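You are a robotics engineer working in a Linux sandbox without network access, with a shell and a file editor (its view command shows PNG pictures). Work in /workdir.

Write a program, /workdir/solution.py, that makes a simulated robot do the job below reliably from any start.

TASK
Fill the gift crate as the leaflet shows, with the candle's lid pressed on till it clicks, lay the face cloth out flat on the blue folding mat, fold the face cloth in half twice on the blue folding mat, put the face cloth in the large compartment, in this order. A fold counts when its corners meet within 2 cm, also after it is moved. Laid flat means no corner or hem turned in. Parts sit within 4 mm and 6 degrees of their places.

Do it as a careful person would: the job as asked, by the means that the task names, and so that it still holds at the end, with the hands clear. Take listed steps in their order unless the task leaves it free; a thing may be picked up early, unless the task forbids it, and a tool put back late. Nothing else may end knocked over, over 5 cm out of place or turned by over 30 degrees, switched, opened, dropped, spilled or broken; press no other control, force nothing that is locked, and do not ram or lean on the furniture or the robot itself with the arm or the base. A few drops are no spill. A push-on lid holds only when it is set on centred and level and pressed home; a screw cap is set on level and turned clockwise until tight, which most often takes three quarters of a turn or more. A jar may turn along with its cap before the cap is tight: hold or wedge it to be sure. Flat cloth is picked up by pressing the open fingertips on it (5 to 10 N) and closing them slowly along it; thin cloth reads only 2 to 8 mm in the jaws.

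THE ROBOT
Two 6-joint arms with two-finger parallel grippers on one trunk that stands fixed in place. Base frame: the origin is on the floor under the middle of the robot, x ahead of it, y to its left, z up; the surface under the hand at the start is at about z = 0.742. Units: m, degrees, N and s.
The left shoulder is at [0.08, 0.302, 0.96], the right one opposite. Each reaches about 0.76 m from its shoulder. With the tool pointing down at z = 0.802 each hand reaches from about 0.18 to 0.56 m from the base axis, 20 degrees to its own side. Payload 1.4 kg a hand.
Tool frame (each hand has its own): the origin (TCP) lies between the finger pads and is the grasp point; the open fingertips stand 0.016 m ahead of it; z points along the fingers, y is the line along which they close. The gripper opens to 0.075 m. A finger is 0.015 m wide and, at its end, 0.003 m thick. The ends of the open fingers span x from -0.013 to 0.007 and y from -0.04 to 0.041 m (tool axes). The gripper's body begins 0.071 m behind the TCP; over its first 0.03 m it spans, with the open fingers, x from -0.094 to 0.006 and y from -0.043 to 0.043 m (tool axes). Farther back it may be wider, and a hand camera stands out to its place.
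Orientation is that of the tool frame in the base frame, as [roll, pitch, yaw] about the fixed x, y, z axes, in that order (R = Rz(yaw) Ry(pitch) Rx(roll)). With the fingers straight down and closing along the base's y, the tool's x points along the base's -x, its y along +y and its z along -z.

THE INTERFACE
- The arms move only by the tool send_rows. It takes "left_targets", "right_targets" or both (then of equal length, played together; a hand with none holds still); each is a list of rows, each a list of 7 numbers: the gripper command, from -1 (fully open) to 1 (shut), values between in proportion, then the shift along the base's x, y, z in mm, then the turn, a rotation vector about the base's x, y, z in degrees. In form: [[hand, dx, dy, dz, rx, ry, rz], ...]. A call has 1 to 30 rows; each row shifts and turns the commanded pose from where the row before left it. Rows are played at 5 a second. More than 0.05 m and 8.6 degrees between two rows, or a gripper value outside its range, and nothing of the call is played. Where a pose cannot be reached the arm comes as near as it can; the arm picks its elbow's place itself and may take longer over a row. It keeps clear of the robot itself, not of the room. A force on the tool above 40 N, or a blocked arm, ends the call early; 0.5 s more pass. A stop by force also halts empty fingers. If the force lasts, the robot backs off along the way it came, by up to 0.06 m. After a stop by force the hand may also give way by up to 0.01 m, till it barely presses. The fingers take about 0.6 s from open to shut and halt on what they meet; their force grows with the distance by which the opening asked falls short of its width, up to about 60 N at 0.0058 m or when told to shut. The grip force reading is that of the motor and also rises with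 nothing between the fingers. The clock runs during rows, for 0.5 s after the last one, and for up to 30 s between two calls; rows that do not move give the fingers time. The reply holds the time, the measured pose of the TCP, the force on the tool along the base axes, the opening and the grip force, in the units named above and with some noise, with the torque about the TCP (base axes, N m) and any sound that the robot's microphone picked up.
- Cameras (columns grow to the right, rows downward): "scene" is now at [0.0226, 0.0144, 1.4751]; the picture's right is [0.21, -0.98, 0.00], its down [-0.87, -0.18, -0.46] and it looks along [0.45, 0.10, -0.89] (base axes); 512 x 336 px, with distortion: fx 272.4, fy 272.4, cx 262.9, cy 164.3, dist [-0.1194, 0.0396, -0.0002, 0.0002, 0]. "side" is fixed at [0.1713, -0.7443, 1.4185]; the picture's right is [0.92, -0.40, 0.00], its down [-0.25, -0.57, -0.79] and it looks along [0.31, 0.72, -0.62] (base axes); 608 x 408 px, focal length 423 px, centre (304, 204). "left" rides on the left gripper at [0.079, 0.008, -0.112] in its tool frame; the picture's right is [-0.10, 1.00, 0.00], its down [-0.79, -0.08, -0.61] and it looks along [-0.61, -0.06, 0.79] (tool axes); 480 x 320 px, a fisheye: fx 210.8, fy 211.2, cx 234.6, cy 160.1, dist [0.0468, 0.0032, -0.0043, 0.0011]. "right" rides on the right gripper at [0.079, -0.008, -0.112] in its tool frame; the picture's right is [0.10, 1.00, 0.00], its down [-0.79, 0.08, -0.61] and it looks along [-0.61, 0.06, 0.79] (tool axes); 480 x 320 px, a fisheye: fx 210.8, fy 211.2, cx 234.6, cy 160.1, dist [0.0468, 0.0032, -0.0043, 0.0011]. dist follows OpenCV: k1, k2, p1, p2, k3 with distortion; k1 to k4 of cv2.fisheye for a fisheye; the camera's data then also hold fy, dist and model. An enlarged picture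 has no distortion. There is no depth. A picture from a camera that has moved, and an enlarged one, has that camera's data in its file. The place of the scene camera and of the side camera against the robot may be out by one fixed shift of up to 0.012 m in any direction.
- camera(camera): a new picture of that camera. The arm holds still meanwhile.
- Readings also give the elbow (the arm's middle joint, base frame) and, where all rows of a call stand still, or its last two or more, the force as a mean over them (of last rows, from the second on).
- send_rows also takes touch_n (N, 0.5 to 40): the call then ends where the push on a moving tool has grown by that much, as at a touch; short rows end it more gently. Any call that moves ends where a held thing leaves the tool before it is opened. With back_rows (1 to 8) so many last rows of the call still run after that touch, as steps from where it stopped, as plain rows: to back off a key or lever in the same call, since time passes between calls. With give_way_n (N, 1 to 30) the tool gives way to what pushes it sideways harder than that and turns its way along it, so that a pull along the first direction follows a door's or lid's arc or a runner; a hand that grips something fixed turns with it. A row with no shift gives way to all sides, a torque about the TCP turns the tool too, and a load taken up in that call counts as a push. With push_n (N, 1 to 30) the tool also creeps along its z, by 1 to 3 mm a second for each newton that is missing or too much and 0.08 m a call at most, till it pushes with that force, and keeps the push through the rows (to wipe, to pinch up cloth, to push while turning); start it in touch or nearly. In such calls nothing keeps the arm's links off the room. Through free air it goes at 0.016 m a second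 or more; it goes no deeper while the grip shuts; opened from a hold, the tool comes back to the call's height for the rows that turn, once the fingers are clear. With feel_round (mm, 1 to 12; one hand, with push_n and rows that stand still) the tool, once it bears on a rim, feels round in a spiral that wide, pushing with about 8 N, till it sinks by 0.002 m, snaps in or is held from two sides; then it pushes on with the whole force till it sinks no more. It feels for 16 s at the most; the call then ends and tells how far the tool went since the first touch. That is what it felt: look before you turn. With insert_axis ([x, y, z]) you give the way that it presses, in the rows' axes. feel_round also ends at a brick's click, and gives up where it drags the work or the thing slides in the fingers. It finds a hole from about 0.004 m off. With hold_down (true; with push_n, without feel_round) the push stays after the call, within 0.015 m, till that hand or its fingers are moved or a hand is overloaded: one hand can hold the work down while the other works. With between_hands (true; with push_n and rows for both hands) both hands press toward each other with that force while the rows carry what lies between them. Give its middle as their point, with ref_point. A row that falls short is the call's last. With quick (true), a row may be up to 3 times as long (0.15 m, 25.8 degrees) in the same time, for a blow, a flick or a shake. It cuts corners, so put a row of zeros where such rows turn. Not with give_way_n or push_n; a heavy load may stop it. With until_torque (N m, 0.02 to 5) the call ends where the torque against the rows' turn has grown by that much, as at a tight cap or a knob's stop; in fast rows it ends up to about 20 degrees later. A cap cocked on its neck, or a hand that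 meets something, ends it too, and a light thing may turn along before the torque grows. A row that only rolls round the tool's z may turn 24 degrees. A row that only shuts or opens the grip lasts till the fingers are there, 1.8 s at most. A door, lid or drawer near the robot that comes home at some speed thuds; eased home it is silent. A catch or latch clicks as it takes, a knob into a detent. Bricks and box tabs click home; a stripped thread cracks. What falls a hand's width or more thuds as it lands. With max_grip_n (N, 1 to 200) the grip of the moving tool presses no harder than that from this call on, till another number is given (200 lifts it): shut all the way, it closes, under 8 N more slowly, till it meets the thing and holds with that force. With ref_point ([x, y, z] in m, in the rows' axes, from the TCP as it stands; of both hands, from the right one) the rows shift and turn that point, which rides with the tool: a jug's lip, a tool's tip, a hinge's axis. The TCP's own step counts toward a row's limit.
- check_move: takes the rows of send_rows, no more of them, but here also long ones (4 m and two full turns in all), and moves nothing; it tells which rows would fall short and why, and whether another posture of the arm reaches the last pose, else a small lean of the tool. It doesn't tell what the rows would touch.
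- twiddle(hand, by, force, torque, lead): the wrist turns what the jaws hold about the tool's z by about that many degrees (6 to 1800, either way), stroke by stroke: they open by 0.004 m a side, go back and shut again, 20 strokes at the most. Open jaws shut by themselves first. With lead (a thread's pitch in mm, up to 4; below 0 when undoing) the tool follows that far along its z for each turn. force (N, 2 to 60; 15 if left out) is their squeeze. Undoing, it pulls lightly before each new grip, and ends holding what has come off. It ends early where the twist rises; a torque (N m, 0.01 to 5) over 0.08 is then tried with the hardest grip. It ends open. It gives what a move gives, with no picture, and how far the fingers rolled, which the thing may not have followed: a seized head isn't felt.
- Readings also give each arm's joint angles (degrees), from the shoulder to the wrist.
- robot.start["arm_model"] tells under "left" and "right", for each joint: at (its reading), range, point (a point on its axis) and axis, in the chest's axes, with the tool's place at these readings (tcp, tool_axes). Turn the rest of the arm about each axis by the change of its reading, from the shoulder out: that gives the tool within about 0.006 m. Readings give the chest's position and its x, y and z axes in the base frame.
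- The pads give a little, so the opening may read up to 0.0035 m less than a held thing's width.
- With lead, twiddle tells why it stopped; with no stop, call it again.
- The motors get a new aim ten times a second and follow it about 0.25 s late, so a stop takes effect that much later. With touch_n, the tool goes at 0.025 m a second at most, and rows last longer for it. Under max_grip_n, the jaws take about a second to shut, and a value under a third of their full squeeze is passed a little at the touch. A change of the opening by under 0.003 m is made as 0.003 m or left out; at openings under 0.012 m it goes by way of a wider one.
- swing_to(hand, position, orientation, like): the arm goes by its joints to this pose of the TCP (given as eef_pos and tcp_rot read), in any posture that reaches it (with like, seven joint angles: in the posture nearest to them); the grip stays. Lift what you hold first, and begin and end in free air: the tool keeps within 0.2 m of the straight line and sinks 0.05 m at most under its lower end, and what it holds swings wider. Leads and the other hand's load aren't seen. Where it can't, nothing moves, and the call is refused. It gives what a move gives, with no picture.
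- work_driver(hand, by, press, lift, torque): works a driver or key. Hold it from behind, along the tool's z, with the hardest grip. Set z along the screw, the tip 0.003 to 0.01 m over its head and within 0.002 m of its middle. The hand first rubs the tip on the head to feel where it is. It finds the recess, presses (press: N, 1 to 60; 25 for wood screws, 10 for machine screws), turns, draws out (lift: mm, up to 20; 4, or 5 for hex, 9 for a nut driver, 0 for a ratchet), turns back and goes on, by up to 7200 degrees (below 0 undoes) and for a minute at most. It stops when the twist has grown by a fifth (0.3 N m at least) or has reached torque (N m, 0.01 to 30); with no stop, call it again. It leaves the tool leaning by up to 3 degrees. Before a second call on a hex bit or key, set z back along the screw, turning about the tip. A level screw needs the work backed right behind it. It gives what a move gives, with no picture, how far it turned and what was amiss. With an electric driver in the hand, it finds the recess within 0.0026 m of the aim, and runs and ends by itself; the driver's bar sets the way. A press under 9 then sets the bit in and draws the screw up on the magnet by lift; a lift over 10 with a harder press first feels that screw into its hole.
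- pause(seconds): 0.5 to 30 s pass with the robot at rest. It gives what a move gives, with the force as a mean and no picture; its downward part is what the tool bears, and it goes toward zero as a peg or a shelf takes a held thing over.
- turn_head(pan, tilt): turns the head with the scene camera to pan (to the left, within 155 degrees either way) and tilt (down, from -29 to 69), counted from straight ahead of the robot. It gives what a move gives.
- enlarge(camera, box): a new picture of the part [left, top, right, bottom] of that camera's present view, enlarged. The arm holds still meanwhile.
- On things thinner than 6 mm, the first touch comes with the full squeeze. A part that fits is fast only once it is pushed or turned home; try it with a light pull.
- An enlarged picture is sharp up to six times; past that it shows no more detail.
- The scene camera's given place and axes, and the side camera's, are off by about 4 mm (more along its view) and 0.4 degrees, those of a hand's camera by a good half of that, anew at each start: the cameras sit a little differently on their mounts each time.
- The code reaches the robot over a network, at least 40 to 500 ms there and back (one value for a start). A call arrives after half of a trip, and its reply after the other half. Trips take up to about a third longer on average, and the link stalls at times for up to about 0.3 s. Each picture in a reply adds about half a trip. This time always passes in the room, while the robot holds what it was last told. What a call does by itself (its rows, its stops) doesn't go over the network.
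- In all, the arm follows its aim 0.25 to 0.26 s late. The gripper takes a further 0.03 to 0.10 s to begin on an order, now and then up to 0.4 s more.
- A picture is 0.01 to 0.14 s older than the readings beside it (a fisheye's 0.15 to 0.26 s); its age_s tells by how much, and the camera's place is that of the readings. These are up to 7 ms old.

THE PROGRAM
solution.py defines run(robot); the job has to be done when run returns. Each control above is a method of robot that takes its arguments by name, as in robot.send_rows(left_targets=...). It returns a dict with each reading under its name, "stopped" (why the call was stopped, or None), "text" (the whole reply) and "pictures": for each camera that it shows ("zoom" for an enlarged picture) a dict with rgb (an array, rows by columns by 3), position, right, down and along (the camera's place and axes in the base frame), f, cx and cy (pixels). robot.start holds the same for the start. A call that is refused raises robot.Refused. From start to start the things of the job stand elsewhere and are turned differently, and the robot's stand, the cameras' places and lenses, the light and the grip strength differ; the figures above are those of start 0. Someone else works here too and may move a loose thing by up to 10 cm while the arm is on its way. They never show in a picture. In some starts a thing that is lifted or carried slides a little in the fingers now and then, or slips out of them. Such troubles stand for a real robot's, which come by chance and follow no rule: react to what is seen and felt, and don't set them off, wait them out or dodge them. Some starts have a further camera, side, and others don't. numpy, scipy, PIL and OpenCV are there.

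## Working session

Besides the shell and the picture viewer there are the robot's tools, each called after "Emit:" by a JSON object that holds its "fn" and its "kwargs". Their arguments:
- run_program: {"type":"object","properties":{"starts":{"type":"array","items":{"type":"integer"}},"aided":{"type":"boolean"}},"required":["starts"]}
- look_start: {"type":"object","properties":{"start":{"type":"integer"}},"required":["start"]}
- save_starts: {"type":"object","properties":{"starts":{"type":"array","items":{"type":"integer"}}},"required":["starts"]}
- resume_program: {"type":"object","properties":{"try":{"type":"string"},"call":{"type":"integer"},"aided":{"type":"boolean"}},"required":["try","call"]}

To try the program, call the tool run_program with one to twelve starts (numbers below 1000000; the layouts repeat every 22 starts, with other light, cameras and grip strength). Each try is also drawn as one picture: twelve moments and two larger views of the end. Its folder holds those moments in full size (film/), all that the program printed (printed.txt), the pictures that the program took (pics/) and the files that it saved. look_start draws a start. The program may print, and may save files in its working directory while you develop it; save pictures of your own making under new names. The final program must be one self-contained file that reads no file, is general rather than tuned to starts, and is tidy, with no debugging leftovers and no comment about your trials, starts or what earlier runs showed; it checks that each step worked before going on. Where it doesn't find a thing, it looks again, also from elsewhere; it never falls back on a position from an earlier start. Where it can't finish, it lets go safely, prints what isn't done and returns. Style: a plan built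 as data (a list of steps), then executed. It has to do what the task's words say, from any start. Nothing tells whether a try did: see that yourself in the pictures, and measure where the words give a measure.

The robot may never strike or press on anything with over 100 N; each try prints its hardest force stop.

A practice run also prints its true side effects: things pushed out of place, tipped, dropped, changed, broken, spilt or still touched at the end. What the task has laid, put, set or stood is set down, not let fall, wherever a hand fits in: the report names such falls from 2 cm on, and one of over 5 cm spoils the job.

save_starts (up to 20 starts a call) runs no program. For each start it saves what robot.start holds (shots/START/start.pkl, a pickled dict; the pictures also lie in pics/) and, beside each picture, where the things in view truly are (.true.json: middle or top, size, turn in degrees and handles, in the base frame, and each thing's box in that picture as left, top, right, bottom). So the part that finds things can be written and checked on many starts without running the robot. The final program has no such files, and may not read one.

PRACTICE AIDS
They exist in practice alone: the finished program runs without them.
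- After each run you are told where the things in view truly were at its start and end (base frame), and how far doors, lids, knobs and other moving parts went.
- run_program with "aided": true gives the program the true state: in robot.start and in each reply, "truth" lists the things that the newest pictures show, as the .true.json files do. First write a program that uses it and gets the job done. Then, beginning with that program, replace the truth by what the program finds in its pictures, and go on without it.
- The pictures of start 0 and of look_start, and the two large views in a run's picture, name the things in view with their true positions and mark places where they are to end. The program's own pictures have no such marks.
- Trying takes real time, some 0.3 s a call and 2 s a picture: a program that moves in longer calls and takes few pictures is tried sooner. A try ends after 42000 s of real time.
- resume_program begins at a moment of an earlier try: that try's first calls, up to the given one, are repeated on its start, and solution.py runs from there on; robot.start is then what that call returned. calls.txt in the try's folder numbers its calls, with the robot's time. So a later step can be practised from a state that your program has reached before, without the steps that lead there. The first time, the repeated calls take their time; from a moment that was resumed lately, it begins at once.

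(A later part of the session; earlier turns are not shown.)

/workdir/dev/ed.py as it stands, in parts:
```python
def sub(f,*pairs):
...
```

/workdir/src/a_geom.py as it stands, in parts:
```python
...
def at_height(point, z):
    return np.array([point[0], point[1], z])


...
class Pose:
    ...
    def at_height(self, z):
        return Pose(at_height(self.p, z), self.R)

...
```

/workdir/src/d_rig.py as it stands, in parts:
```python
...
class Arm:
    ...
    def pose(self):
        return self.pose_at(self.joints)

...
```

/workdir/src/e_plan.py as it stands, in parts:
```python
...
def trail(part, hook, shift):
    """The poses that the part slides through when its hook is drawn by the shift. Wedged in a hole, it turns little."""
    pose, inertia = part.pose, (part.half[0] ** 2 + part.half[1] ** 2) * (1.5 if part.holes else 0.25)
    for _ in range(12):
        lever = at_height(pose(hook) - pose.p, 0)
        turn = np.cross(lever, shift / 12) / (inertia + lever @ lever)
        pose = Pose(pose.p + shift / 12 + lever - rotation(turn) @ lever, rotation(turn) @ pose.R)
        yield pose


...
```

```bash
cd /workdir && cat src/g_crate.py
```

```text
# ---------------------------------------------------------------- filling the crate

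@dataclass
class Fit:
    """Where a part belongs in its host's frame, how deep its seat is, how the hand may be tilted, the way in,
    and the force in newtons that presses it home.

    Each point of the way says how far the part's low edge is ahead of the side of the mouth and how deep in it,
    in millimetres, and the part's slant and yaw in degrees. The low edge dips in short of that side and is pushed
    against it, which the soft wrist allows; then the part is brought level.
    """
    host: str
    place: Pose
    depth: float
    tilts: tuple
    way: tuple
    force: float = 8


FITS = {
    "divider": Fit("crate", level((0.066, 0, CRATE_FLOOR), 90), 0.040, (-20, 30),
                   ((-2, 6, 5, 0), (6, 7, 5, 0), (6, 9, 1.5, 0), (6, 10, -1, 0),
                    (6, 11, -1.5, 1.2), (6, 12, -2, -1.2), (3, 15, -1, 0))),
    "insert": Fit("crate", level((0.1022, 0, CRATE_FLOOR), -90), 0.040, (0, 45),
                  ((-4, 6, 5, 0), (4, 7, 5, 0), (4, 9, 1.5, 0), (3, 13, -1, 0))),
    "lid": Fit("candle", Pose((0, 0, 0.0365)), 0.0075, (15, 35), ((-3, 3.5, -12, 0), (1, 4.5, -12, 0), (2, 4.5, -4, 0), (1, 5.5, 0, 0)), 28),
    **{name: Fit("insert", Pose((x / 1000, 0, 0.012)), 0.014, (30, 40),
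                 ((-0.15 * radius, 3.5, 18, 0), (2, 5.5, 18, 0), (3, 5.5, 18, 0), (3, 8, 0, 0)), 28 if name == "candle" else 8)
       for name, (x, radius) in HOLES.items()}}

GRIP_FORCE = 40
CRATE_LEEWAY = 0.043


class Packer:
    """Puts the parts in their places. The right hand seats them; what it can't take as it lies goes by way of the mat."""

    def __init__(self, bench):
        self.bench, self.rig, self.parts = bench, bench.rig, bench.parts
        self.presses = self.slides = 0
        self.crate_spot = None

    def pack(self, name):
        part, trouble = self.parts[name], None
        self.rig.snapped, self.presses, self.slides = False, 0, 0
        for _ in range(14):
            try:
                if trouble:
                    self.free_hands()
                    self.bench.find(self.parts["crate"])
                    self.bench.find(part)
                trouble = None
                if not self.is_home(part):
                    self.advance(part)
                if self.is_home(part):
                    part.seated_in = self.parts[FITS[name].host]
                    if part.round:
                        part.pose = self.goal(part).at_height(part.pose.p[2])
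                    return
            except Failed as failure:
                trouble = failure
                print(f"{name}: {trouble}")
        raise trouble or Failed(f"the {name} does not sit in its place")

    def goal(self, part):
        fit = FITS[part.name]
        return self.parts[fit.host].pose @ fit.place

    def entering(self, part, goal, onward, ahead, dip, slant, yaw=0):
        """The part's pose at a point of its way into the goal."""
        fit = FITS[part.name]
        turn = about(UP, yaw) @ about(np.cross(UP, onward), slant)
        edge = onward * part.half[0] * np.sign(fit.way[0][2])
        return Pose(goal.p + (fit.depth - dip / 1000) * UP + ahead / 1000 * onward + edge - turn @ edge, turn @ goal.R)

    def entries(self, part, goal):
        """The part's poses right over the goal, ready to enter it with one or the other end first."""
        ways = [self.parts["crate"].pose.R[:, 0]] * 2 if part.round else [goal.R[:, 0], -goal.R[:, 0]]
        return stack([self.entering(part, goal, onward, 0, -10, FITS[part.name].way[0][2]) for onward in ways])

    def is_home(self, part):
        if part.name == "lid":
            return self.rig.snapped
        off, top = self.goal(part).inv() @ part.pose, 2 * part.middle
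        turn = 0 if part.round else abs(wrap(off.yaw, 180 if part.name == "divider" else 360))
        return norm(off(top) - top) < 0.0045 and abs(off.p[2]) < 0.0035 and max(off.lean, turn) < 4

    def stages(self, part):
        """Poses on a free spot of the mat that both hands reach well."""
        mat, things = self.bench.mat, self.bench.things(part)
        spots = mat([(x, y, 0) for x in np.arange(-0.11, 0.1, 0.02) for y in np.arange(-0.1, 0.1, 0.02)])
        room = np.min([thing.distance(spots + 0.01 * UP) for thing in things], 0)
        spot = spots[np.argmin(norm(spots[:, :2] - (0.37, 0)) - 3 * np.minimum(room, 0.11))]
        poses = [level(spot, yaw) for yaw in ([0] if part.round else range(0, 360, 60))]
        if part.round and part.pose.lean > 45:
            poses += [pose.shifted(spot - TABLE_Z * UP) for pose in resting_poses(part, True)[::4]]
        return poses

    def advance(self, part):
        """Takes the part one stretch toward its place, or first slides what is out of reach nearer."""
        bench, fit, crate = self.bench, FITS[part.name], self.parts["crate"]
        off = self.goal(part).inv() @ part.pose
        # the candle sits so tight that pulling it out again would take the insert along
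        if part.round and norm(off.p[:2]) < 0.005 and off.p[2] < 0.7 * fit.depth and (self.presses < 2 or part.name == "candle"):
            self.press(part)
            return
        planner = Planner(part, bench.arms, bench.things(part))
        if part.name == "divider":
            unhindered = Planner(part, bench.arms, [])
            self.crate_spot = self.crate_spot or crate.pose

            def cost_with_crate_at(pose):
                goal = pose @ fit.place
                if norm(pose.p - self.crate_spot.p) > CRATE_LEEWAY and pose is not crate.pose:
                    return np.inf
                return pose.angle_to(crate.pose) / 3 + unhindered.rate("right", goal, self.entries(part, goal))[0].min()

            if self.slide(crate, cost_with_crate_at):
                return
        if self.slide(part, planner.cost_to_take):
            return
        goal = self.goal(part)
        carry = planner.carry(goal, self.entries(part, goal), fit.tilts, self.stages(part))
        if carry is None:
            raise Failed(f"there is no way to take the {part.name} as it lies")
        self.pick(part, carry)
        self.presses = 0
        if carry.final:
            self.seat(carry.arm, self.parts[fit.host].pose.inv() @ carry.place)
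        else:
            self.set_down(carry.arm, carry.place)

    def approach(self, arm, part, grip, width):
        """Brings the hand over the grip and finds the part anew with the hand's own camera."""
        tool = part.pose @ grip
        centres, radii, _ = HAND_BALLS[arm.hand]
        rise = part.pose(part.hull)[:, 2].max() + 0.015 - (tool(centres)[:, 2] - radii).min()
        self.bench.hover(arm, tool.raised(max(rise, 0.03)), width)
        view = self.rig.look(arm.hand, part.pose(part.hull) if part.round else None, 0.02)
        upright = part.round and part.pose.lean < 45
        sighting = track(view, part, part.pose, doubt(4, 4 if part.round else 2, 0.3, 0 if upright else 2), self.bench.things())
        if sighting.quality < LIKELY:
            raise Failed(f"the {part.name} is no longer where it was")
        self.bench.settle(part, sighting.pose)
        tool = part.pose @ grip
        self.rig.guide(arm, [tool.raised(max(rise - 0.01, 0.02)), tool], ease=3)
        if norm(arm.pose.p - tool.p) > 0.007:
            raise Failed(f"the hand did not get to the {part.name}")

    def slide(self, part, cost_at):
        """Draws the part over the table with shut fingertips, if that brings it into easier reach."""
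        mat = Part("mat", "mat", [box(*1000 * MAT_HALF, (-5, 0))], pose=self.bench.mat)
        plan = plan_slide(part, self.bench.arms, self.bench.things(part) + [mat], cost_at, 3 + 3 * self.slides)
        if plan is None:
            return False
        self.slides += 1
        arm, tool, shift, end = plan
        self.approach(arm, part, part.pose.inv() @ tool, 0.0)
        tool, way, steps = arm.aim, unit(shift), np.arange(0.003, 0.03, 0.001)
        gaps = hand_clearance(arm.hand, stack([tool.shifted((step - 0.003) * way) for step in steps]), 0, [part])[0]
        bearing_down = tool.raised(-HOOKS[part.name][2])
        drawn = bearing_down.shifted(shift + steps[np.argmax(gaps <= 0)] * way)
        eased = drawn.shifted(-0.006 * way)
        self.rig.guide(arm, [bearing_down, drawn, eased, eased.at_height(tool.p[2] + 0.035)], 0.03 if part.round else 0.07, rows=2)
        self.bench.settle(part, end)
        self.bench.find(part)
        return True

    def pick(self, part, carry):
        arm, hold = carry.arm, carry.hold
        self.approach(arm, part, carry.grip, hold.width + hold.spare)
        self.rig.grip({arm.hand: 0.0}, max_grip_n=GRIP_FORCE)
        if not max(hold.width - 0.008, 0.0015) < arm.opening < hold.width + 0.004:
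            raise Failed(f"the jaws did not close on the {part.name}")
        # the jaws centre the part and turn it square to themselves
        slack = (part.pose @ carry.grip).twist_to(arm.pose) * (1, 0, 1, 0, 1, 0)
        arm.load, arm.held = part, carry.grip.nudged(slack).inv()

    def measure_load(self, arm, view, leeway, slack=0.8):
        """Finds how the load truly lies in the jaws. It can slide along the pads and turn about their normal."""
        part, axes = arm.load, arm.pose.R
        if arm.opening < 0.0015:
            raise Failed(f"the {part.name} has slipped out of the jaws")
        guess = arm.pose @ arm.held
        swing = np.r_[np.cross(axes[:, 1], guess(part.middle) - arm.pose.p), axes[:, 1]] * np.radians(1)
        freedoms = np.array([np.r_[axes[:, 0], 0, 0, 0] / 1000, np.r_[axes[:, 2], 0, 0, 0] / 1000, swing])
        slack = doubt(slack, slack, 0.6 * slack, 0 if part.round else slack)
        near, far = (track(view, part, guess, freedoms.T @ np.diag(np.square(sizes)) @ freedoms + slack, self.bench.things())
                     for sizes in (np.multiply(leeway, (1, 1, 1.5)), np.minimum(np.multiply(leeway, (3, 3, 9)), 9)))
        sighting = far if far.quality > near.quality + 0.12 else near
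        if sighting.quality > 0.4:
            arm.held = arm.pose.inv() @ sighting.pose
        part.pose = arm.pose @ arm.held

    def sight(self, arm, place, leeway, host=None):
        """Measures the load in the jaws, and the host under it. Returns whether the host is where it was."""
        part, things, found = arm.load, self.bench.things(), True
        hull = (arm.pose @ arm.held)(part.hull)
        around = place.p + np.array([(x, y, 0.012) for x in (-0.025, 0.025) for y in (-0.045, 0.045)])
        view = self.rig.look(arm.hand, np.r_[hull, around] if part.round else None, 0.01)
        edge_on = part.name == "divider"
        self.measure_load(arm, view, 0 if edge_on else leeway)
        if host:
            uncertainty = doubt(1.5 * leeway, 0.75 * leeway, 0.2, 0 if host.round else leeway / 2)
            sighting = track(view, host, host.pose, uncertainty, things)
            if sighting.quality < SURE:
                sighting = best_of([sighting, track(view, host, host.pose, uncertainty + doubt(5, 0, 2 * host.round, 0), things)])
            found = sighting.quality > LIKELY
            if found:
                self.bench.settle(host, sighting.pose)
        if edge_on:
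            view = self.rig.look("scene", np.r_[hull, place(part.hull)], 0.04)
            if host and found:
                view.pose = host.pose @ track(view, host, host.pose, doubt(2, 0, 0, 0.5), things).pose.inv() @ view.pose
            self.measure_load(arm, view, max(leeway, 1.5), slack=0.3 if host else 1.5)
        return found

    def set_down(self, arm, place):
        self.bench.hover(arm, place.raised(0.02) @ arm.held.inv())
        self.sight(arm, place, 1.5)
        self.rig.guide(arm, [place.raised(height) @ arm.held.inv() for height in (0.012, -0.0005)], 0.05, ease=2)
        self.let_go(arm)

    def let_go(self, arm):
        """Opens the jaws as far as there is room, and rises clear of what they held."""
        part, tool = arm.load, arm.pose
        part.pose, arm.load = tool @ arm.held, None
        widths = np.minimum(arm.opening + np.array([0.016, 0.012, 0.009, 0.006]), FULL_OPENING)
        things = self.bench.things() if part.holes else self.bench.things(part)
        room = hand_clearance(arm.hand, stack([tool] * len(widths)), widths, things)[0]
        self.rig.grip({arm.hand: widths[np.argmax(np.minimum(room, 0.001))]})
        self.rig.guide(arm, tool.raised(part.pose(part.hull)[:, 2].max() + 0.01 - tool(TIP)[2]))

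    def free_hands(self):
        """After a mishap: sets down what is still held, and lifts both hands clear."""
        self.rig.call("pause", seconds=0.5)
        for arm in self.bench.arms.values():
            if arm.load and arm.opening < 0.0015:
                arm.load.pose, arm.load = None, None
            if not arm.load and arm.width == 0:
                self.rig.grip({arm.hand: min(arm.opening + 0.012, FULL_OPENING)})
            if arm.pose.p[2] < 0.88:
                self.rig.move({arm.hand: arm.aim.raised(0.88 - arm.pose.p[2])}, 0.12)
            self.rig.take_bearings(arm)
        for arm in self.bench.arms.values():
            if arm.load:
                places = stack([level(self.stages(arm.load)[0].p, yaw) for yaw in range(0, 360, 10)])
                costs = awkwardness(arm, places @ arm.held.inv(), arm.opening + 0.016, self.bench.things(arm.load), 0.02)
                self.set_down(arm, places[costs.argmin()])

    def seat(self, arm, place):
        """Lines the load up by eye over its place in the host's frame, and works it in from a slant."""
        part, fit, rig = arm.load, FITS[arm.load.name], self.rig
        host, rear = self.parts[fit.host], self.parts["crate"].pose.R[:, 0]
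        onward = rear if part.round else (host.pose @ place).R[:, 0] * (1 if arm.held.R[0, 0] > 0 else -1)
        back, _, slant, _ = fit.way[0]

        def tool(*point):
            return self.entering(part, host.pose @ place, onward, *point) @ arm.held.inv()

        def sunk():
            self.sight(arm, host.pose @ place, 1 if part.round else 2, None if host.round else host)
            off = (host.pose @ place).inv() @ part.pose
            high = off.p[2] + (0 if part.round else abs(off.R[2, 0]) * part.half[0])
            return (fit.depth - high) * (norm(off.p[:2]) < 0.008)

        self.bench.hover(arm, tool(back, -18, slant))
        if not self.sight(arm, host.pose @ place, 2, host):
            raise Failed(f"the {host.name} is no longer where it was")
        for attempt in range(6):
            last = stack([tool(0, 1000 * fit.depth - 4, 0)])
            if awkwardness(arm, last, arm.opening, self.bench.things(part), 0)[0] == np.inf:
                raise Failed(f"the {part.name} has shifted too far in the jaws")
            aside = 0.0004 * attempt * direction(137 * attempt)
            for _ in range(3):
                rig.guide(arm, tool(back, -5, slant).shifted(aside), 0.06, ease=3)
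                rig.come_to_rest(arm)
                self.sight(arm, host.pose @ place, 0.7, host)
                if norm((part.pose.p - tool(back, -5, slant)(arm.held.p) - aside)[:2]) < 0.0015:
                    break
            rig.guide(arm, [tool(*point).shifted(aside) for point in fit.way], 0.04, rows=2, rest=1)
            if sunk() > (0.002 if host.round else 0.003):
                bias = (0.0005 * onward + 0.0012 * rear) * (not host.round)
                rig.guide(arm, tool(0, 1000 * fit.depth + 1.5, 0).shifted(bias), 0.05, ease=2)
                if sunk() > max(fit.depth - 0.006, 0.003):
                    break
            rig.guide(arm, arm.aim.raised(tool(0, -10, 0).p[2] - arm.aim.p[2]), 0.08, ease=2)
            self.sight(arm, host.pose @ place, 2, host)
        else:
            raise Failed(f"the {part.name} did not go in")
        self.let_go(arm)
        if host.round:
            self.press(part)
        else:
            self.inspect(part)

    def press(self, part):
        """Presses on the part's top with shut fingertips, toward its high side."""
        arm = self.bench.arms["right"]
        top = part.pose(2 * part.middle) - 0.07 * at_height(part.pose.R[:, 2], 0)
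        out = bearing(top - arm.chain.base)
        axes = [attitude(out, tilt, roll) for tilt in range(10, 41, 5) for roll in range(-90, 91, 30)]
        tools = stack([Pose(top - R @ TIP, R) for R in axes])
        things = self.bench.things(part, self.parts["candle"])
        tool = tools[np.argmin(awkwardness(arm, tools.raised(-0.008), 0, things, 0.03) + 20 * tools.R[:, 2, 2])]
        self.approach(arm, part, part.pose.inv() @ tool, 0.0)
        tool = arm.aim
        self.rig.play({arm.hand: []}, 12, push_n=FITS[part.name].force + min(2 * self.presses, 2), insert_axis=[0, 0, -1])
        self.presses += 1
        self.rig.move({arm.hand: tool.raised(0.05)}, 0.1)
        self.rig.take_bearings(arm)
        self.inspect(part)

    def review(self, part):
        """Finds how the part and all that it sits in truly lie; returns whether the part shows."""
        guesses, lean = [part.pose], 0
        if part.name in FITS:
            self.review(self.parts[FITS[part.name].host])
            guesses, lean = [self.goal(part), part.pose], 1.5
        if part.round and part.seated_in:
            return True
        return self.bench.confirm(part, *guesses, leeway=doubt(2.5, lean, lean, 0 if part.round else 1))

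    def inspect(self, part):
        self.bench.travel({})
        if not self.review(part) and not (part.name == "lid" and self.rig.snapped):
            raise Failed(f"the {part.name} is not seen in its place")
```

```bash
cd /workdir && cat src/f_bench.py src/d_rig.py
```

```text
# ---------------------------------------------------------------- the workplace

PARKED = {hand: Pose((0.26, 0.50 * SIDE[hand], 0.95), attitude(0, 10)) for hand in HANDS}
HEAD_TILT = 54
SURE, LIKELY = 0.68, 0.5

# hand poses for calibration: offset from the mat's middle (y toward the hand's side), inward heading, tilt
CALIBRATION = (((-0.02, 0.16, 0.14), 40, 10), ((0.06, 0.16, 0.12), 0, 25), ((0.11, 0.16, 0.12), 35, 35),
               ((0.0, 0.15, 0.12), 95, 15), ((-0.07, 0.15, 0.12), 40, 25))


class Bench:
    """Knows what stands where on the table, and takes the hands about among it."""

    def __init__(self, robot):
        self.rig = Rig(robot)
        self.arms = self.rig.arms
        self.parts = make_parts()
        self.fixtures = {"trunk": Part("trunk", "", [box((0, 160), 420, (700, 970))], pose=Pose()),
                         "holder": Part("holder", "", [box(45, 25, (0, 17))]),
                         "leaflet": Part("leaflet", "white", [box(3, 210, (0, 300))]),
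                         "heap": Part("heap", "cloth", [cylinder(90, (0, 35)), cylinder(60, (0, 55))])}
        self.mat = None

    def things(self, *but):
        return [thing for thing in (*self.parts.values(), *self.fixtures.values())
                if thing.pose is not None and thing not in but]

    def find_mat(self):
        """Finds the mat and fixes the head camera's seat by its grid. Returns points of bare table."""
        rig = self.rig
        rig.move(PARKED)
        table = CHART[100:350:10, 80:620:10].reshape(-1, 3) + TABLE_Z * UP
        for pan in (0, 15, -15):
            whole = rig.turn_head(pan, HEAD_TILT)
            rig.balance("scene", whole, table)
            rough = rough_mat(whole)
            if rough is None:
                continue
            view = rig.look("scene", rough([(x, y, 0) for x in (-0.18, 0.18) for y in (-0.19, 0.19)]))
            camera = locate_camera(view, rough, 0.015, 1.5)
            if camera is not None:
                seen = view.reported @ camera.inv() @ rough
                self.mat = level(view.on_plane(view.project(seen.p), MAT_Z), seen.yaw)
                rig.head_seat = view.reported.inv() @ self.mat @ rough.inv() @ camera
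                self.note_fixtures(rig.place_camera("scene", whole))
                return table[whole.lookup(shrink(whole.mask("table"), 5), whole.project(table))]
        raise Failed("the folding mat is not to be seen")

    def note_fixtures(self, view):
        foot = leaflet_foot(view, self.mat)
        self.fixtures["leaflet"].pose = foot and foot @ Pose(R=about(EY, 15))
        cloth = CHART[largest_blob(shrink(chart_of(view, view.mask("cloth"), TABLE_Z + 0.02), 5))]
        self.fixtures["heap"].pose = level(at_height(cloth.mean(0), TABLE_Z)) if len(cloth) else None

    def calibrate(self):
        """Ties the head camera and both arms to the mat's grid."""
        table = self.find_mat()
        for index, (offset, heading, tilt) in enumerate(CALIBRATION * 2):
            poses = {}
            for hand, arm in self.arms.items():
                pose = Pose(self.mat(np.multiply(offset, (1, SIDE[hand], 1 + index // 5 * 0.3))),
                            attitude(-heading * SIDE[hand], tilt))
                nearer = stack([pose.shifted(-0.01 * step * EX) for step in range(20)])
                poses[hand] = nearer[np.argmax(arm.margin(nearer) > 5)]
            self.rig.move(poses, ease=4)
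            for hand, arm in self.arms.items():
                view = self.rig.look(hand)
                if index == 0:
                    self.rig.balance(hand, view, table)
                camera = locate_camera(view, self.mat)
                if camera is not None:
                    arm.learn(camera)
            if index >= 4 and all(len(arm.sightings) >= 4 for arm in self.arms.values()):
                return
        raise Failed("the hand cameras can't make out the mat's grid")

    def travel(self, targets, widths=None, ease=0):
        """Takes the hands over everything to their targets; a hand with no target is parked."""
        paths = {}
        for hand, arm in self.arms.items():
            target = targets.get(hand, PARKED[hand])
            if hand in targets or norm(target.p - arm.aim.p) > 0.01:
                paths[hand] = plan_way(arm, target, self.things(arm.load))
        stopped = paths and self.rig.move(paths, ease=ease, widths=widths)
        if stopped:
            raise Failed(f"a hand was stopped on its way: {stopped}")

    def hover(self, arm, pose, width=None):
        """Takes the hand to the pose and lets it come to rest there."""
        self.travel({arm.hand: pose}, {arm.hand: arm.width if width is None else width}, ease=4)
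        self.rig.come_to_rest(arm)

    def settle(self, part, pose):
        """Notes the part's pose; what is seated in it goes along."""
        for other in self.parts.values():
            if other.seated_in is part:
                self.settle(other, pose @ part.pose.inv() @ other.pose)
        part.pose = pose

    def confirm(self, part, *poses, leeway=None):
        """Whether a close look from the head shows the part near one of the poses; if so, notes where it is."""
        view = self.rig.look("scene", poses[0](part.hull), 0.035)
        leeway = doubt(5, 1, 0, 0 if part.round and poses[0].lean < 45 else 4) if leeway is None else leeway
        sighting = best_of(track(view, part, pose, leeway, self.things()) for pose in poses)
        if sighting.quality > LIKELY:
            self.settle(part, sighting.pose)
        return sighting.quality > LIKELY

    def tiles(self):
        return [self.rig.look("scene", self.mat([(0.12, y + 0.2, 0), (0.12, y - 0.2, 0), (0.36, y, 0.03), (-0.15, y, 0)]))
                for y in (0.38, 0, -0.38)]

    def outlooks(self):
        """Sets of pictures of the table: from the head, from the head turned to each side, and from the hands."""
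        self.travel({})
        yield self.tiles()
        for hand, side in SIDE.items():
            self.travel({hand: Pose((0.36, 0.05 * side, 0.95), attitude(0, 20))})
            self.rig.turn_head(35 * side, HEAD_TILT)
            views = [self.rig.look("scene", (x, 0.58 * side, TABLE_Z), 0.16) for x in (0.35, 0.65)]
            self.rig.turn_head(0, HEAD_TILT)
            yield views
        for heading in (-25, 25):
            self.travel({hand: Pose((0.5, 0.3 * side, 0.93), attitude(heading * side, 10)) for hand, side in SIDE.items()})
            views = [self.rig.look(hand) for hand in HANDS]
            self.travel({})
            yield views

    def find(self, part):
        """Looks for the part where it was, then all over the table, standing or fallen."""
        self.travel({})
        if part.pose is not None and self.confirm(part, part.pose):
            return
        for views in self.outlooks():
            for fallen in (False, True):
                sightings = [spot(view, part, self.things(), fallen) for view in views]
                for sighting in sorted(filter(None, sightings), key=lambda sighting: -sighting.quality):
                    if sighting.quality > LIKELY and self.confirm(part, sighting.pose):
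                        return
        raise Failed(f"the {part.name} is not to be seen")

    def survey(self):
        """Brings the poses of the crate and the loose parts up to date, as far as they show from the head."""
        self.travel({})
        views = self.tiles()
        for part in self.parts.values():
            if part.seated_in:
                continue
            best = best_of(spot(view, part, self.things()) for view in views)
            if best and best.quality > SURE:
                self.settle(part, best.pose)
            elif part.pose is None:
                self.find(part)
            if part.name == "divider":
                self.fixtures["holder"].pose = part.pose.at_height(TABLE_Z)


# ---------------------------------------------------------------- the robot

FULL_OPENING = 0.075

# how far friction keeps each motor behind its command, and how far the play in its gears keeps the link behind that
FRICTION_LAG = np.radians([0.07, 0.3, 0.22, 0.62, 0.45, 0.55])
GEAR_PLAY = np.radians([0.14, 0.11, 0.06, 0.05, 0.10, 0.09])


def read_pose(reply, hand):
    roll, pitch, yaw = reply[hand + "_tcp_rot"]
    return Pose(reply[hand + "_eef_pos"], about(UP, yaw) @ about(EY, pitch) @ about(EX, roll))


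class Arm:
    """One arm: its readings, its standing command, its load, and the map from readings to true poses.

    The map has zero errors of the joints, sag of the pitch joints under the hand's weight,
    a shift of the arm's base, and the seat of the hand camera.
    """

    PRIOR = np.r_[np.radians([0.7, 0.7, 0.7, 4, 1.5, 4]), 0.01, 0.01, 0.04,
                  [0.015] * 3, [0.004] * 3, np.radians([0.3] * 3)]
    USUAL = np.r_[np.zeros(8), 0.055, np.zeros(9)]

    def __init__(self, hand, start):
        self.hand = hand
        self.chain = Chain(start["arm_model"][hand], np.array(start["chest position"]))
        self.update(start)
        self.sense = np.zeros(6, int)
        self.lags = np.outer([0, 1, -1], FRICTION_LAG)
        self.restart(self.reading, adrift=False)
        self.width = FULL_OPENING
        self.load = self.held = None
        self.lens = View(start["pictures"][hand])
        self.nominal_mount = self.reading.inv() @ self.lens.reported
        self.errors = self.USUAL.copy()
        self.sightings = []

    def update(self, reply):
        self.reading = read_pose(reply, self.hand)
        self.opening = reply[self.hand + "_opening"]
        self.force = np.array(reply.get(self.hand + "_mean force", reply[self.hand + "_wrist_force"]))

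    def restart(self, command, adrift):
        """Takes the robot's standing command to be this pose; adrift, that is only roughly so."""
        self.command, self.adrift = command, adrift
        self.wanted = self.chain.inverse(command)[0] - self.sense * GEAR_PLAY

    def _bend(self, q, errors):
        pose, points, axes = self.chain.frames(q)
        levers = np.cross(axes[1:4], pose((-0.04, 0, -0.13)) - points[1:4]) @ -UP
        return errors[:6] + np.r_[0, errors[6:9] * (levers - (0.35, 0.25, 0.07)), 0, 0]

    def _true(self, q, errors):
        return self.chain.forward(q + self._bend(q, errors)).shifted(errors[9:12])

    def pose_at(self, q):
        """The true pose of the tool at these joint angles."""
        return self._true(q, self.errors)

    def joints_for(self, pose):
        """Joint angles that bring the tool truly to the pose, or near it, and the margin left in degrees."""
        q, margin = self.chain.inverse(pose.shifted(-self.errors[9:12]), self.errors[:6])
        return self.chain.clip(q + self.errors[:6] - self._bend(q, self.errors)), margin

    def margin(self, poses):
        return self.chain.inverse(poses.shifted(-self.errors[9:12]), self.errors[:6])[1]

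    @property
    def joints(self):
        return self.chain.inverse(self.reading)[0] - self.sense * GEAR_PLAY

    @property
    def lag(self):
        return self.chain.inverse(self.command)[0] - self.chain.inverse(self.reading)[0]

    @property
    def pose(self):
        return self.pose_at(self.joints)

    @property
    def aim(self):
        return self.pose_at(self.wanted)

    @property
    def camera(self):
        return self.pose @ self.nominal_mount.nudged(self.errors[12:])

    def learn(self, camera):
        """Refits the map with the camera's true pose at the present readings."""
        self.sightings.append((self.joints, camera))
        noise = np.repeat([0.0004, np.radians(0.09)], 3)

        def misfit(errors):
            back = self.nominal_mount.nudged(errors[12:]).inv()
            return np.concatenate([self._true(q, errors).twist_to(seen @ back) / noise for q, seen in self.sightings])

        self.errors = solve(misfit, self.PRIOR, self.errors, spread=6.0, rounds=3, usual=self.USUAL)

    def commands_for(self, poses):
        """Commands that take the tool through the true poses: each joint's leads it by its friction and play."""
        commands, reached = [], self.joints
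        for pose in poses:
            self.wanted = self.joints_for(pose)[0]
            step = self.wanted - reached
            moving = (step * self.sense > 0) | (np.abs(step) > 0.2 * (FRICTION_LAG + GEAR_PLAY))
            self.sense = np.where(moving, np.sign(step), self.sense).astype(int)
            reached = np.where(moving, self.wanted, reached)
            lead = self.lags[self.sense, range(6)] + self.sense * GEAR_PLAY
            commands.append(self.chain.forward(self.chain.clip(self.wanted + lead)))
        return commands


class Rig:
    """Moves the arms to true poses and takes pictures with known camera poses."""

    def __init__(self, robot):
        self.robot = robot
        self.arms = {hand: Arm(hand, robot.start) for hand in HANDS}
        self.head = View(robot.start["pictures"]["scene"])
        self.head_seat = Pose()
        self.reply = robot.start
        self.snapped = False
        self.gains = dict.fromkeys(("scene",) + HANDS, 1.0)

    def call(self, control, **arguments):
        try:
            reply = getattr(self.robot, control)(**arguments)
        except self.robot.Refused as refusal:
            raise Failed(f"the robot refused {control}: {refusal}") from None
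        if "left_eef_pos" in reply:
            self.reply = reply
            self.snapped |= "snap" in reply["text"] or "click" in reply["text"]
            for arm in self.arms.values():
                arm.update(reply)
        return reply

    def turn_head(self, pan, tilt):
        self.call("turn_head", pan=float(pan), tilt=float(tilt))
        self.head = self.look("scene")
        return self.head

    def balance(self, camera, view, table_points):
        gains = view.white_balance(table_points)
        view.tint(gains)
        self.gains[camera] = self.gains[camera] * gains

    def place_camera(self, camera, view):
        view.pose = view.reported @ self.head_seat if camera == "scene" else self.arms[camera].camera
        return view

    def look(self, camera, at=None, margin=0.0):
        """A picture of the camera's whole view, or an enlarged one of the points `at` with a margin."""
        arm = self.arms.get(camera)
        if at is None:
            picture = self.call("camera", camera=camera)["pictures"][camera]
        else:
            lens, at = self.place_camera(camera, arm.lens if arm else self.head), np.atleast_2d(at)
            pixels, pad = lens.project(at), (margin * lens.focal[0] / norm(at - lens.pose.p))[:, None]
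            low = np.clip((pixels - pad).min(0), 0, lens.size - 30)
            high = np.clip((pixels + pad).max(0), low + 30, lens.size)
            picture = self.call("enlarge", camera=camera, box=[int(x) for x in (*low, *high)])["pictures"]["zoom"]
        view = View(picture, self.gains[camera])
        if arm:
            arm.reading = view.reported @ arm.nominal_mount.inv()
        return self.place_camera(camera, view)

    def play(self, commands, rest=0, widths=None, **options):
        """Sends each hand through a list of motor poses, its jaws going evenly to `widths`, then rests some rows.

        Returns why it stopped early, if it did.
        """
        rows = {}
        for hand, poses in commands.items():
            arm = self.arms[hand]
            ramp = np.linspace(arm.width, (widths or {}).get(hand, arm.width), len(poses) + 1)[1:]
            arm.width = (widths or {}).get(hand, arm.width)
            grips = np.clip(1 - 2 * np.r_[ramp, [arm.width] * rest] / FULL_OPENING, -1, 1)
            steps = [np.r_[(b.p - a.p) * 1000, np.degrees(rotvec(b.R @ a.R.T))]
                     for a, b in zip([arm.command] + poses, poses)] + [np.zeros(6)] * rest
            rows[hand + "_targets"] = np.c_[grips, steps]
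        pieces = 1 + np.max([(norm(r[:, 1:4]) / 49, norm(r[:, 4:]) / 8.5) for r in rows.values()], (0, 1)).astype(int)
        rows = {key: np.repeat(np.c_[r[:, 0], r[:, 1:] / pieces[:, None]], pieces, 0).tolist() for key, r in rows.items()}
        for first in range(0, pieces.sum(), 30):
            reply = self.call("send_rows", **{key: r[first:first + 30] for key, r in rows.items()}, **options)
            stopped = reply["stopped"] or ("out of reach" if "out of reach" in reply["text"] else None)
            if stopped or "push_n" in options:
                for hand in commands:
                    self.arms[hand].restart(self.arms[hand].reading, adrift=True)
                return stopped
        for hand, poses in commands.items():
            if poses:
                self.arms[hand].command = poses[-1]
        return None

    def move(self, paths, speed=0.23, ease=0, rows=1, **options):
        """Moves the hands together through their lists of true poses; returns why it stopped early, if it did.

        The end is drawn out over `ease` more rows, since joints that stop at speed swing past their aim and stick.
        """
        paths = {hand: [self.arms[hand].aim] + (path if isinstance(path, list) else [path])
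                 for hand, path in paths.items()}
        poses = {hand: path[:1] for hand, path in paths.items()}
        for leg in range(1, max(len(path) for path in paths.values())):
            ends = {hand: (path[min(leg - 1, len(path) - 1)], path[min(leg, len(path) - 1)])
                    for hand, path in paths.items()}
            count = int(np.ceil(max(max(norm(b.p - a.p) / (0.2 * speed), a.angle_to(b) / min(8, 50 * speed), rows)
                                    for a, b in ends.values())))
            for hand, (a, b) in ends.items():
                poses[hand] += [a.toward(b, i / count) for i in range(1, count + 1)]
        for way in poses.values() if ease else ():
            end = way[-1]
            for i in range(max(1, len(way) - 3), len(way)):
                way[i] = way[i - 1].toward(way[i], 0.7)
            way += [end.toward(way[-1], (i / ease) ** 2.5) for i in reversed(range(ease))]
        return self.play({hand: self.arms[hand].commands_for(way[1:]) for hand, way in poses.items()}, **options)

    def come_to_rest(self, arm):
        """In free air, waits for the joints to catch up, and notes how far friction keeps them behind."""
        if (np.abs(arm.lag) > FRICTION_LAG + 0.025).any():
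            self.call("pause", seconds=0.7)
        arm.lags[arm.sense, range(6)] += 0.25 * np.clip(arm.lag - arm.lags[arm.sense, range(6)], -0.003, 0.003)

    def guide(self, arm, path, speed=0.1, **options):
        """Moves one hand, which must not be stopped on its way."""
        stopped = self.move({arm.hand: path}, speed, **options)
        if stopped:
            raise Failed(f"the {arm.hand} hand was stopped: {stopped}")

    def take_bearings(self, arm):
        """In free air, fixes a standing command that a stop or a push has left unknown."""
        if arm.adrift:
            hand, before = arm.hand, self.reply
            self.call("swing_to", hand=hand, position=before[hand + "_eef_pos"], orientation=before[hand + "_tcp_rot"],
                      like=before[hand + "_joint angles"])
            arm.restart(read_pose(before, hand), adrift=False)

    def grip(self, widths, rows=1, **options):
        return self.play({hand: [] for hand in widths}, rows, widths, **options)
```

```bash
cd /workdir/dev && python3 - <<'E'
from ed import sub
sub('src/e_plan.py','''    pose, inertia = part.pose, (part.half[0] ** 2 + part.half[1] ** 2) * (1.5 if part.holes else 0.25)
    for _ in range(12):
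        lever = at_height(pose(hook) - pose.p, 0)
''','''    pose, inertia = part.pose, (part.half[0] ** 2 + part.half[1] ** 2) * (1.5 if part.holes else 0.25)
    for _ in range(12):
        lever = at_height(pose(hook) - pose.p, 0) * (not part.round)
''')
E
cd /workdir && cat solution.py && cat dev/job.py dev/instr.py dev/clothlog.py | head -150
```

```text
import sys; sys.path.insert(0,'/workdir/dev')
from x import run
from instr import *
S=load(); globals().update({k:v for k,v in S.__dict__.items() if not k.startswith('__')})
START=int(os.getcwd().split('start')[-1]) if 'start' in os.getcwd() else 0
class Quit(BaseException): pass
def save_state(rec,b,extra=None):
    r=b.rig.robot; b.rig.robot=None
    pickle.dump((b,extra,rec.truth,rec.n),open('state_%d.pkl'%rec.n,'wb')); b.rig.robot=r; rec.log('CHECKPOINT',rec.n)
def begin(rec,seconds=1e9,troubles=99):
    ctx={}; w=instrument(S,rec,ctx); t0=rec.clock; n=[0]
    def pr(*a):
        rec.log('PRINT',*a); n[0]+=1
        if n[0]>troubles: raise Quit
    S.print=pr
    def guard(*a,**k):
        if rec.clock-t0>seconds: raise Quit
    w(S.Rig,'call',pre=guard)
    if rec.start['clock']>1:
        b,extra=restore(rec); del b.robot; b.rig.robot=rec
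    else: b=S.Bench(rec)
    ctx['bench']=b; rec.wrap=w; return b
def trial(fn):
    def f(rec):
        try: fn(rec)
        except Quit: rec.log('QUIT')
    return guarded(f)
ORDER=('divider','insert','lip balm','lotion','shower gel','candle','bath salts','lid')
"""dev logging by monkeypatching"""
from rig import *
NAMES={'crate':'gift crate','divider':'crate divider','insert':'cork insert','shower gel':'shower gel bottle','lotion':'lotion bottle','lip balm':'lip balm stick','bath salts':'bath salts jar','candle':'travel candle','lid':'candle lid'}
def instrument(S,rec,ctx):
    log=rec.log; S.print=lambda *a:log('PRINT',*a); tf=open('tracks.pkl','wb')
    mm=lambda v:(np.asarray(v)*1000).round(1)
    def verr(part,pose):
        t=rec.truth.get(NAMES[part.name]); b=ctx.get('bench')
        if t is None or b is None: return ''
        off=np.array(rec.truth['blue folding mat']['top']); p=b.mat.local(pose(part.middle))+off
        y='' if part.round else ' yaw %.1f'%S.wrap(pose.yaw-b.mat.yaw-t['yaw']-90*(part.name=='crate'),180)
        return 'err %s%s lean %.1f/%s'%(mm(p-t['centre']),y,pose.lean,t['tilt'])
    tr=S.track
    def track(view,part,guess,unc,others=()):
        s=tr(view,part,guess,unc,others)
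        if not ctx.get('quiet'):
            log('   track',part.name,'q %.2f'%s.quality,'moved',mm(s.pose(part.middle)-guess(part.middle)),'%.1f°'%guess.angle_to(s.pose),verr(part,s.pose))
            pickle.dump(dict(n=getattr(view,'n',None),cam=getattr(view,'cam',None),gains=getattr(view,'g',1),view=(view.pose.p,view.pose.R),part=part.name,guess=(guess.p,guess.R),unc=unc,pose=(s.pose.p,s.pose.R),q=s.quality,others={o.name:(o.pose.p,o.pose.R) for o in others if o.pose is not None}),tf); tf.flush()
        return s
    S.track=track
    sp=S.spot
    def spot(view,part,others,fallen=False):
        ctx['quiet']=1; s=sp(view,part,others,fallen); ctx['quiet']=0
        if s and s.quality>.4: log('   spot',part.name,fallen,'q %.2f'%s.quality,verr(part,s.pose))
        return s
    S.spot=spot
    def wrapm(cls,name,pre=None,post=None):
        f=getattr(cls,name)
        def g(self,*a,**k):
            if pre: pre(self,*a,**k)
            r=f(self,*a,**k)
            if post: post(r,self,*a,**k)
            return r
        setattr(cls,name,g)
    def tag(v,self,camera,*a,**k): v.n=rec.n; v.cam=camera; v.g=self.gains[camera]
    wrapm(S.Rig,'look',post=tag)
    def st(r,self,arm,pose,*a,**k):
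        pose=pose[-1] if isinstance(pose,list) else pose
        log('   guide',arm.hand[0],'z %.4f off'%pose.p[2],mm(arm.pose.p-pose.p),np.degrees(S.rotvec(arm.pose.R@pose.R.T)).round(1),'F',arm.force.round(),'o',arm.opening)
    wrapm(S.Rig,'guide',post=st)
    wrapm(S.Rig,'grip',post=lambda r,self,w,*a,**k:log('   grip',{h:(round(float(x),4),self.arms[h].opening,self.reply.get(h+'_grasp_force')) for h,x in w.items()}))
    def lag(r,self,t,*a,**k):
        for h in t: a=self.arms[h]; log('   travel',h[0],t[h].p.round(3),'m %.1f'%a.margin(t[h]),'lag',np.degrees(a.chain.inverse(a.command)[0]-a.chain.inverse(a.reading)[0]).round(2),'o',a.opening)
    wrapm(S.Bench,'travel',post=lag)
    def att(T): return 'hd %.0f tilt %.0f'%(S.bearing(np.cross(T.R[:,1],S.UP)),np.degrees(np.arctan2(-T.R[2,0],-T.R[2,2])))
    wrapm(S.Packer,'pick',pre=lambda self,part,c:log(' PICK',part.name,c.arm.hand,att(part.pose@c.grip),'->',att(c.place@c.grip),'tip',mm(c.hold.tool(S.TIP)),'w',c.hold.width,'final',c.final))
    for n in('seat','set_down','free_hands','let_go','press'): wrapm(S.Packer,n,pre=lambda *a,n=n,**k:log(' '+n.upper()))
    def rel(r,self,arm,place,lee,host=None):
        if host: o=self.goal(arm.load).inv()@arm.load.pose; log('   rel',mm(self.goal(arm.load).R@o.p),'lean %.1f'%o.lean,'' if arm.load.round else 'yaw %.1f'%S.wrap(o.yaw,180))
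    wrapm(S.Packer,'sight',post=rel)
    wrapm(S.Rig,'come_to_rest',pre=lambda self,a:print(a.hand[0],*a.sense,*np.degrees(a.lag).round(3),*np.degrees(a.lags[a.sense,range(6)]).round(3),*mm(a.pose.p-a.aim.p),file=open('lags.txt','a')))
    wrapm(S.Bench,'find',pre=lambda self,p:log(' FIND',p.name))
    wrapm(S.Packer,'pack',pre=lambda self,n:log('PACK',n),post=lambda r,self,n:log('HOME',n,mm((self.goal(self.parts[n]).inv()@self.parts[n].pose).p),{k:v for k,v in rec.truth.get(NAMES[n],{}).items() if k not in('name','size','box')}))
    ps=S.plan_slide
    def plan_slide(part,*a):
        r=ps(part,*a)
        if r: log(' SLIDE',part.name,r[0].hand,mm(part.pose.local(r[1](S.TIP))),r[1].R[:,2].round(2),mm(r[2]),'to',r[3].p.round(3),round(r[3].yaw))
        return r
    S.plan_slide=plan_slide
    return wrapm
from job import *
def log_cloth(rec,b,peek=True):
    w=rec.wrap; log=rec.log; mm=lambda v:(np.asarray(v)*1000).round().astype(int).tolist(); of=open('outlines.pkl','wb')
    def say(tag):
        t=rec.truth['face cloth']; log(' CLOTH',tag,mm(np.array(t['own_corners'])-rec.truth['blue folding mat']['top']),'top',round(1000*(t['top_z']-.742)),'open',t['lies_open'])
    def looked(o,f,layers=1):
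        say('look'); q=o.quad(); pickle.dump((rec.n,o.points,b.rig.gains['scene'],(b.rig.head_seat.p,b.rig.head_seat.R),(b.mat.p,b.mat.R)),of); of.flush()
        log('  quad',[mm(b.mat.local(q[k].point)[:2]) for k in(('near','left'),('near','right'),('far','right'),('far','left'))],'area %.2f'%o.openness,'corners',[(*mm(b.mat.local(c.point)[:2]),round(float(c.flaw),1)) for c in o.corners if c.flaw<3.5])
    w(S.Folder,'look',post=looked)
    def desc(s):
        def att(T):
            y=T.R[:,1]*np.sign(s.poses[0].R[:,1]@-s.nip.inward); return '%d/%d/%d'%(bearing(y),np.degrees(np.arcsin(y[2])),np.degrees(np.arctan2(-T.R[2,0],-T.R[2,2])))
        return '%s %.1f %s %s > %s %s'%(s.arm.hand[0],s.cost,mm(b.mat.local(s.nip.anchor)[:2]),att(s.poses[0]),mm(b.mat.local(s.poses[-2](TIP))),att(s.poses[-2])) if s.cost<np.inf else s.arm.hand[0]+' NO@%d'%(len(s.poses)-1)
    w(S.Folder,'perform',pre=lambda f,*ss,**k:log('PERFORM',' | '.join(map(desc,ss))))
    w(S.Outline,'shift_in',post=lambda r,*a:log('  shift',None if r is None else mm(r[:2])))
    def hands(tag,pic):
        def f(*a,**k):
            ss=[x for x in a if isinstance(x,(tuple,list))][-1]
            log('  '+tag,' | '.join('%s o %.1f F %s tip %s'%(s.arm.hand[0],s.arm.opening*1000,s.arm.force.round(),mm(b.mat.local(s.arm.pose(TIP)))) for s in ss))
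            if pic and peek:
                for s in ss: b.rig.look(s.arm.hand,s.arm.pose(TIP),pic)
                say(tag)
        return f
    w(S.Folder,'pinch',post=hands('pinched',.06)); w(S.Folder,'carry',post=hands('carried',.08))
    cur=[]
    w(S.Folder,'let_go',pre=lambda f,ss:cur.append(ss))
    w(S.Folder,'free_hands',pre=lambda f:cur and hands('ironed',.08)(cur.pop()))
    return say
```

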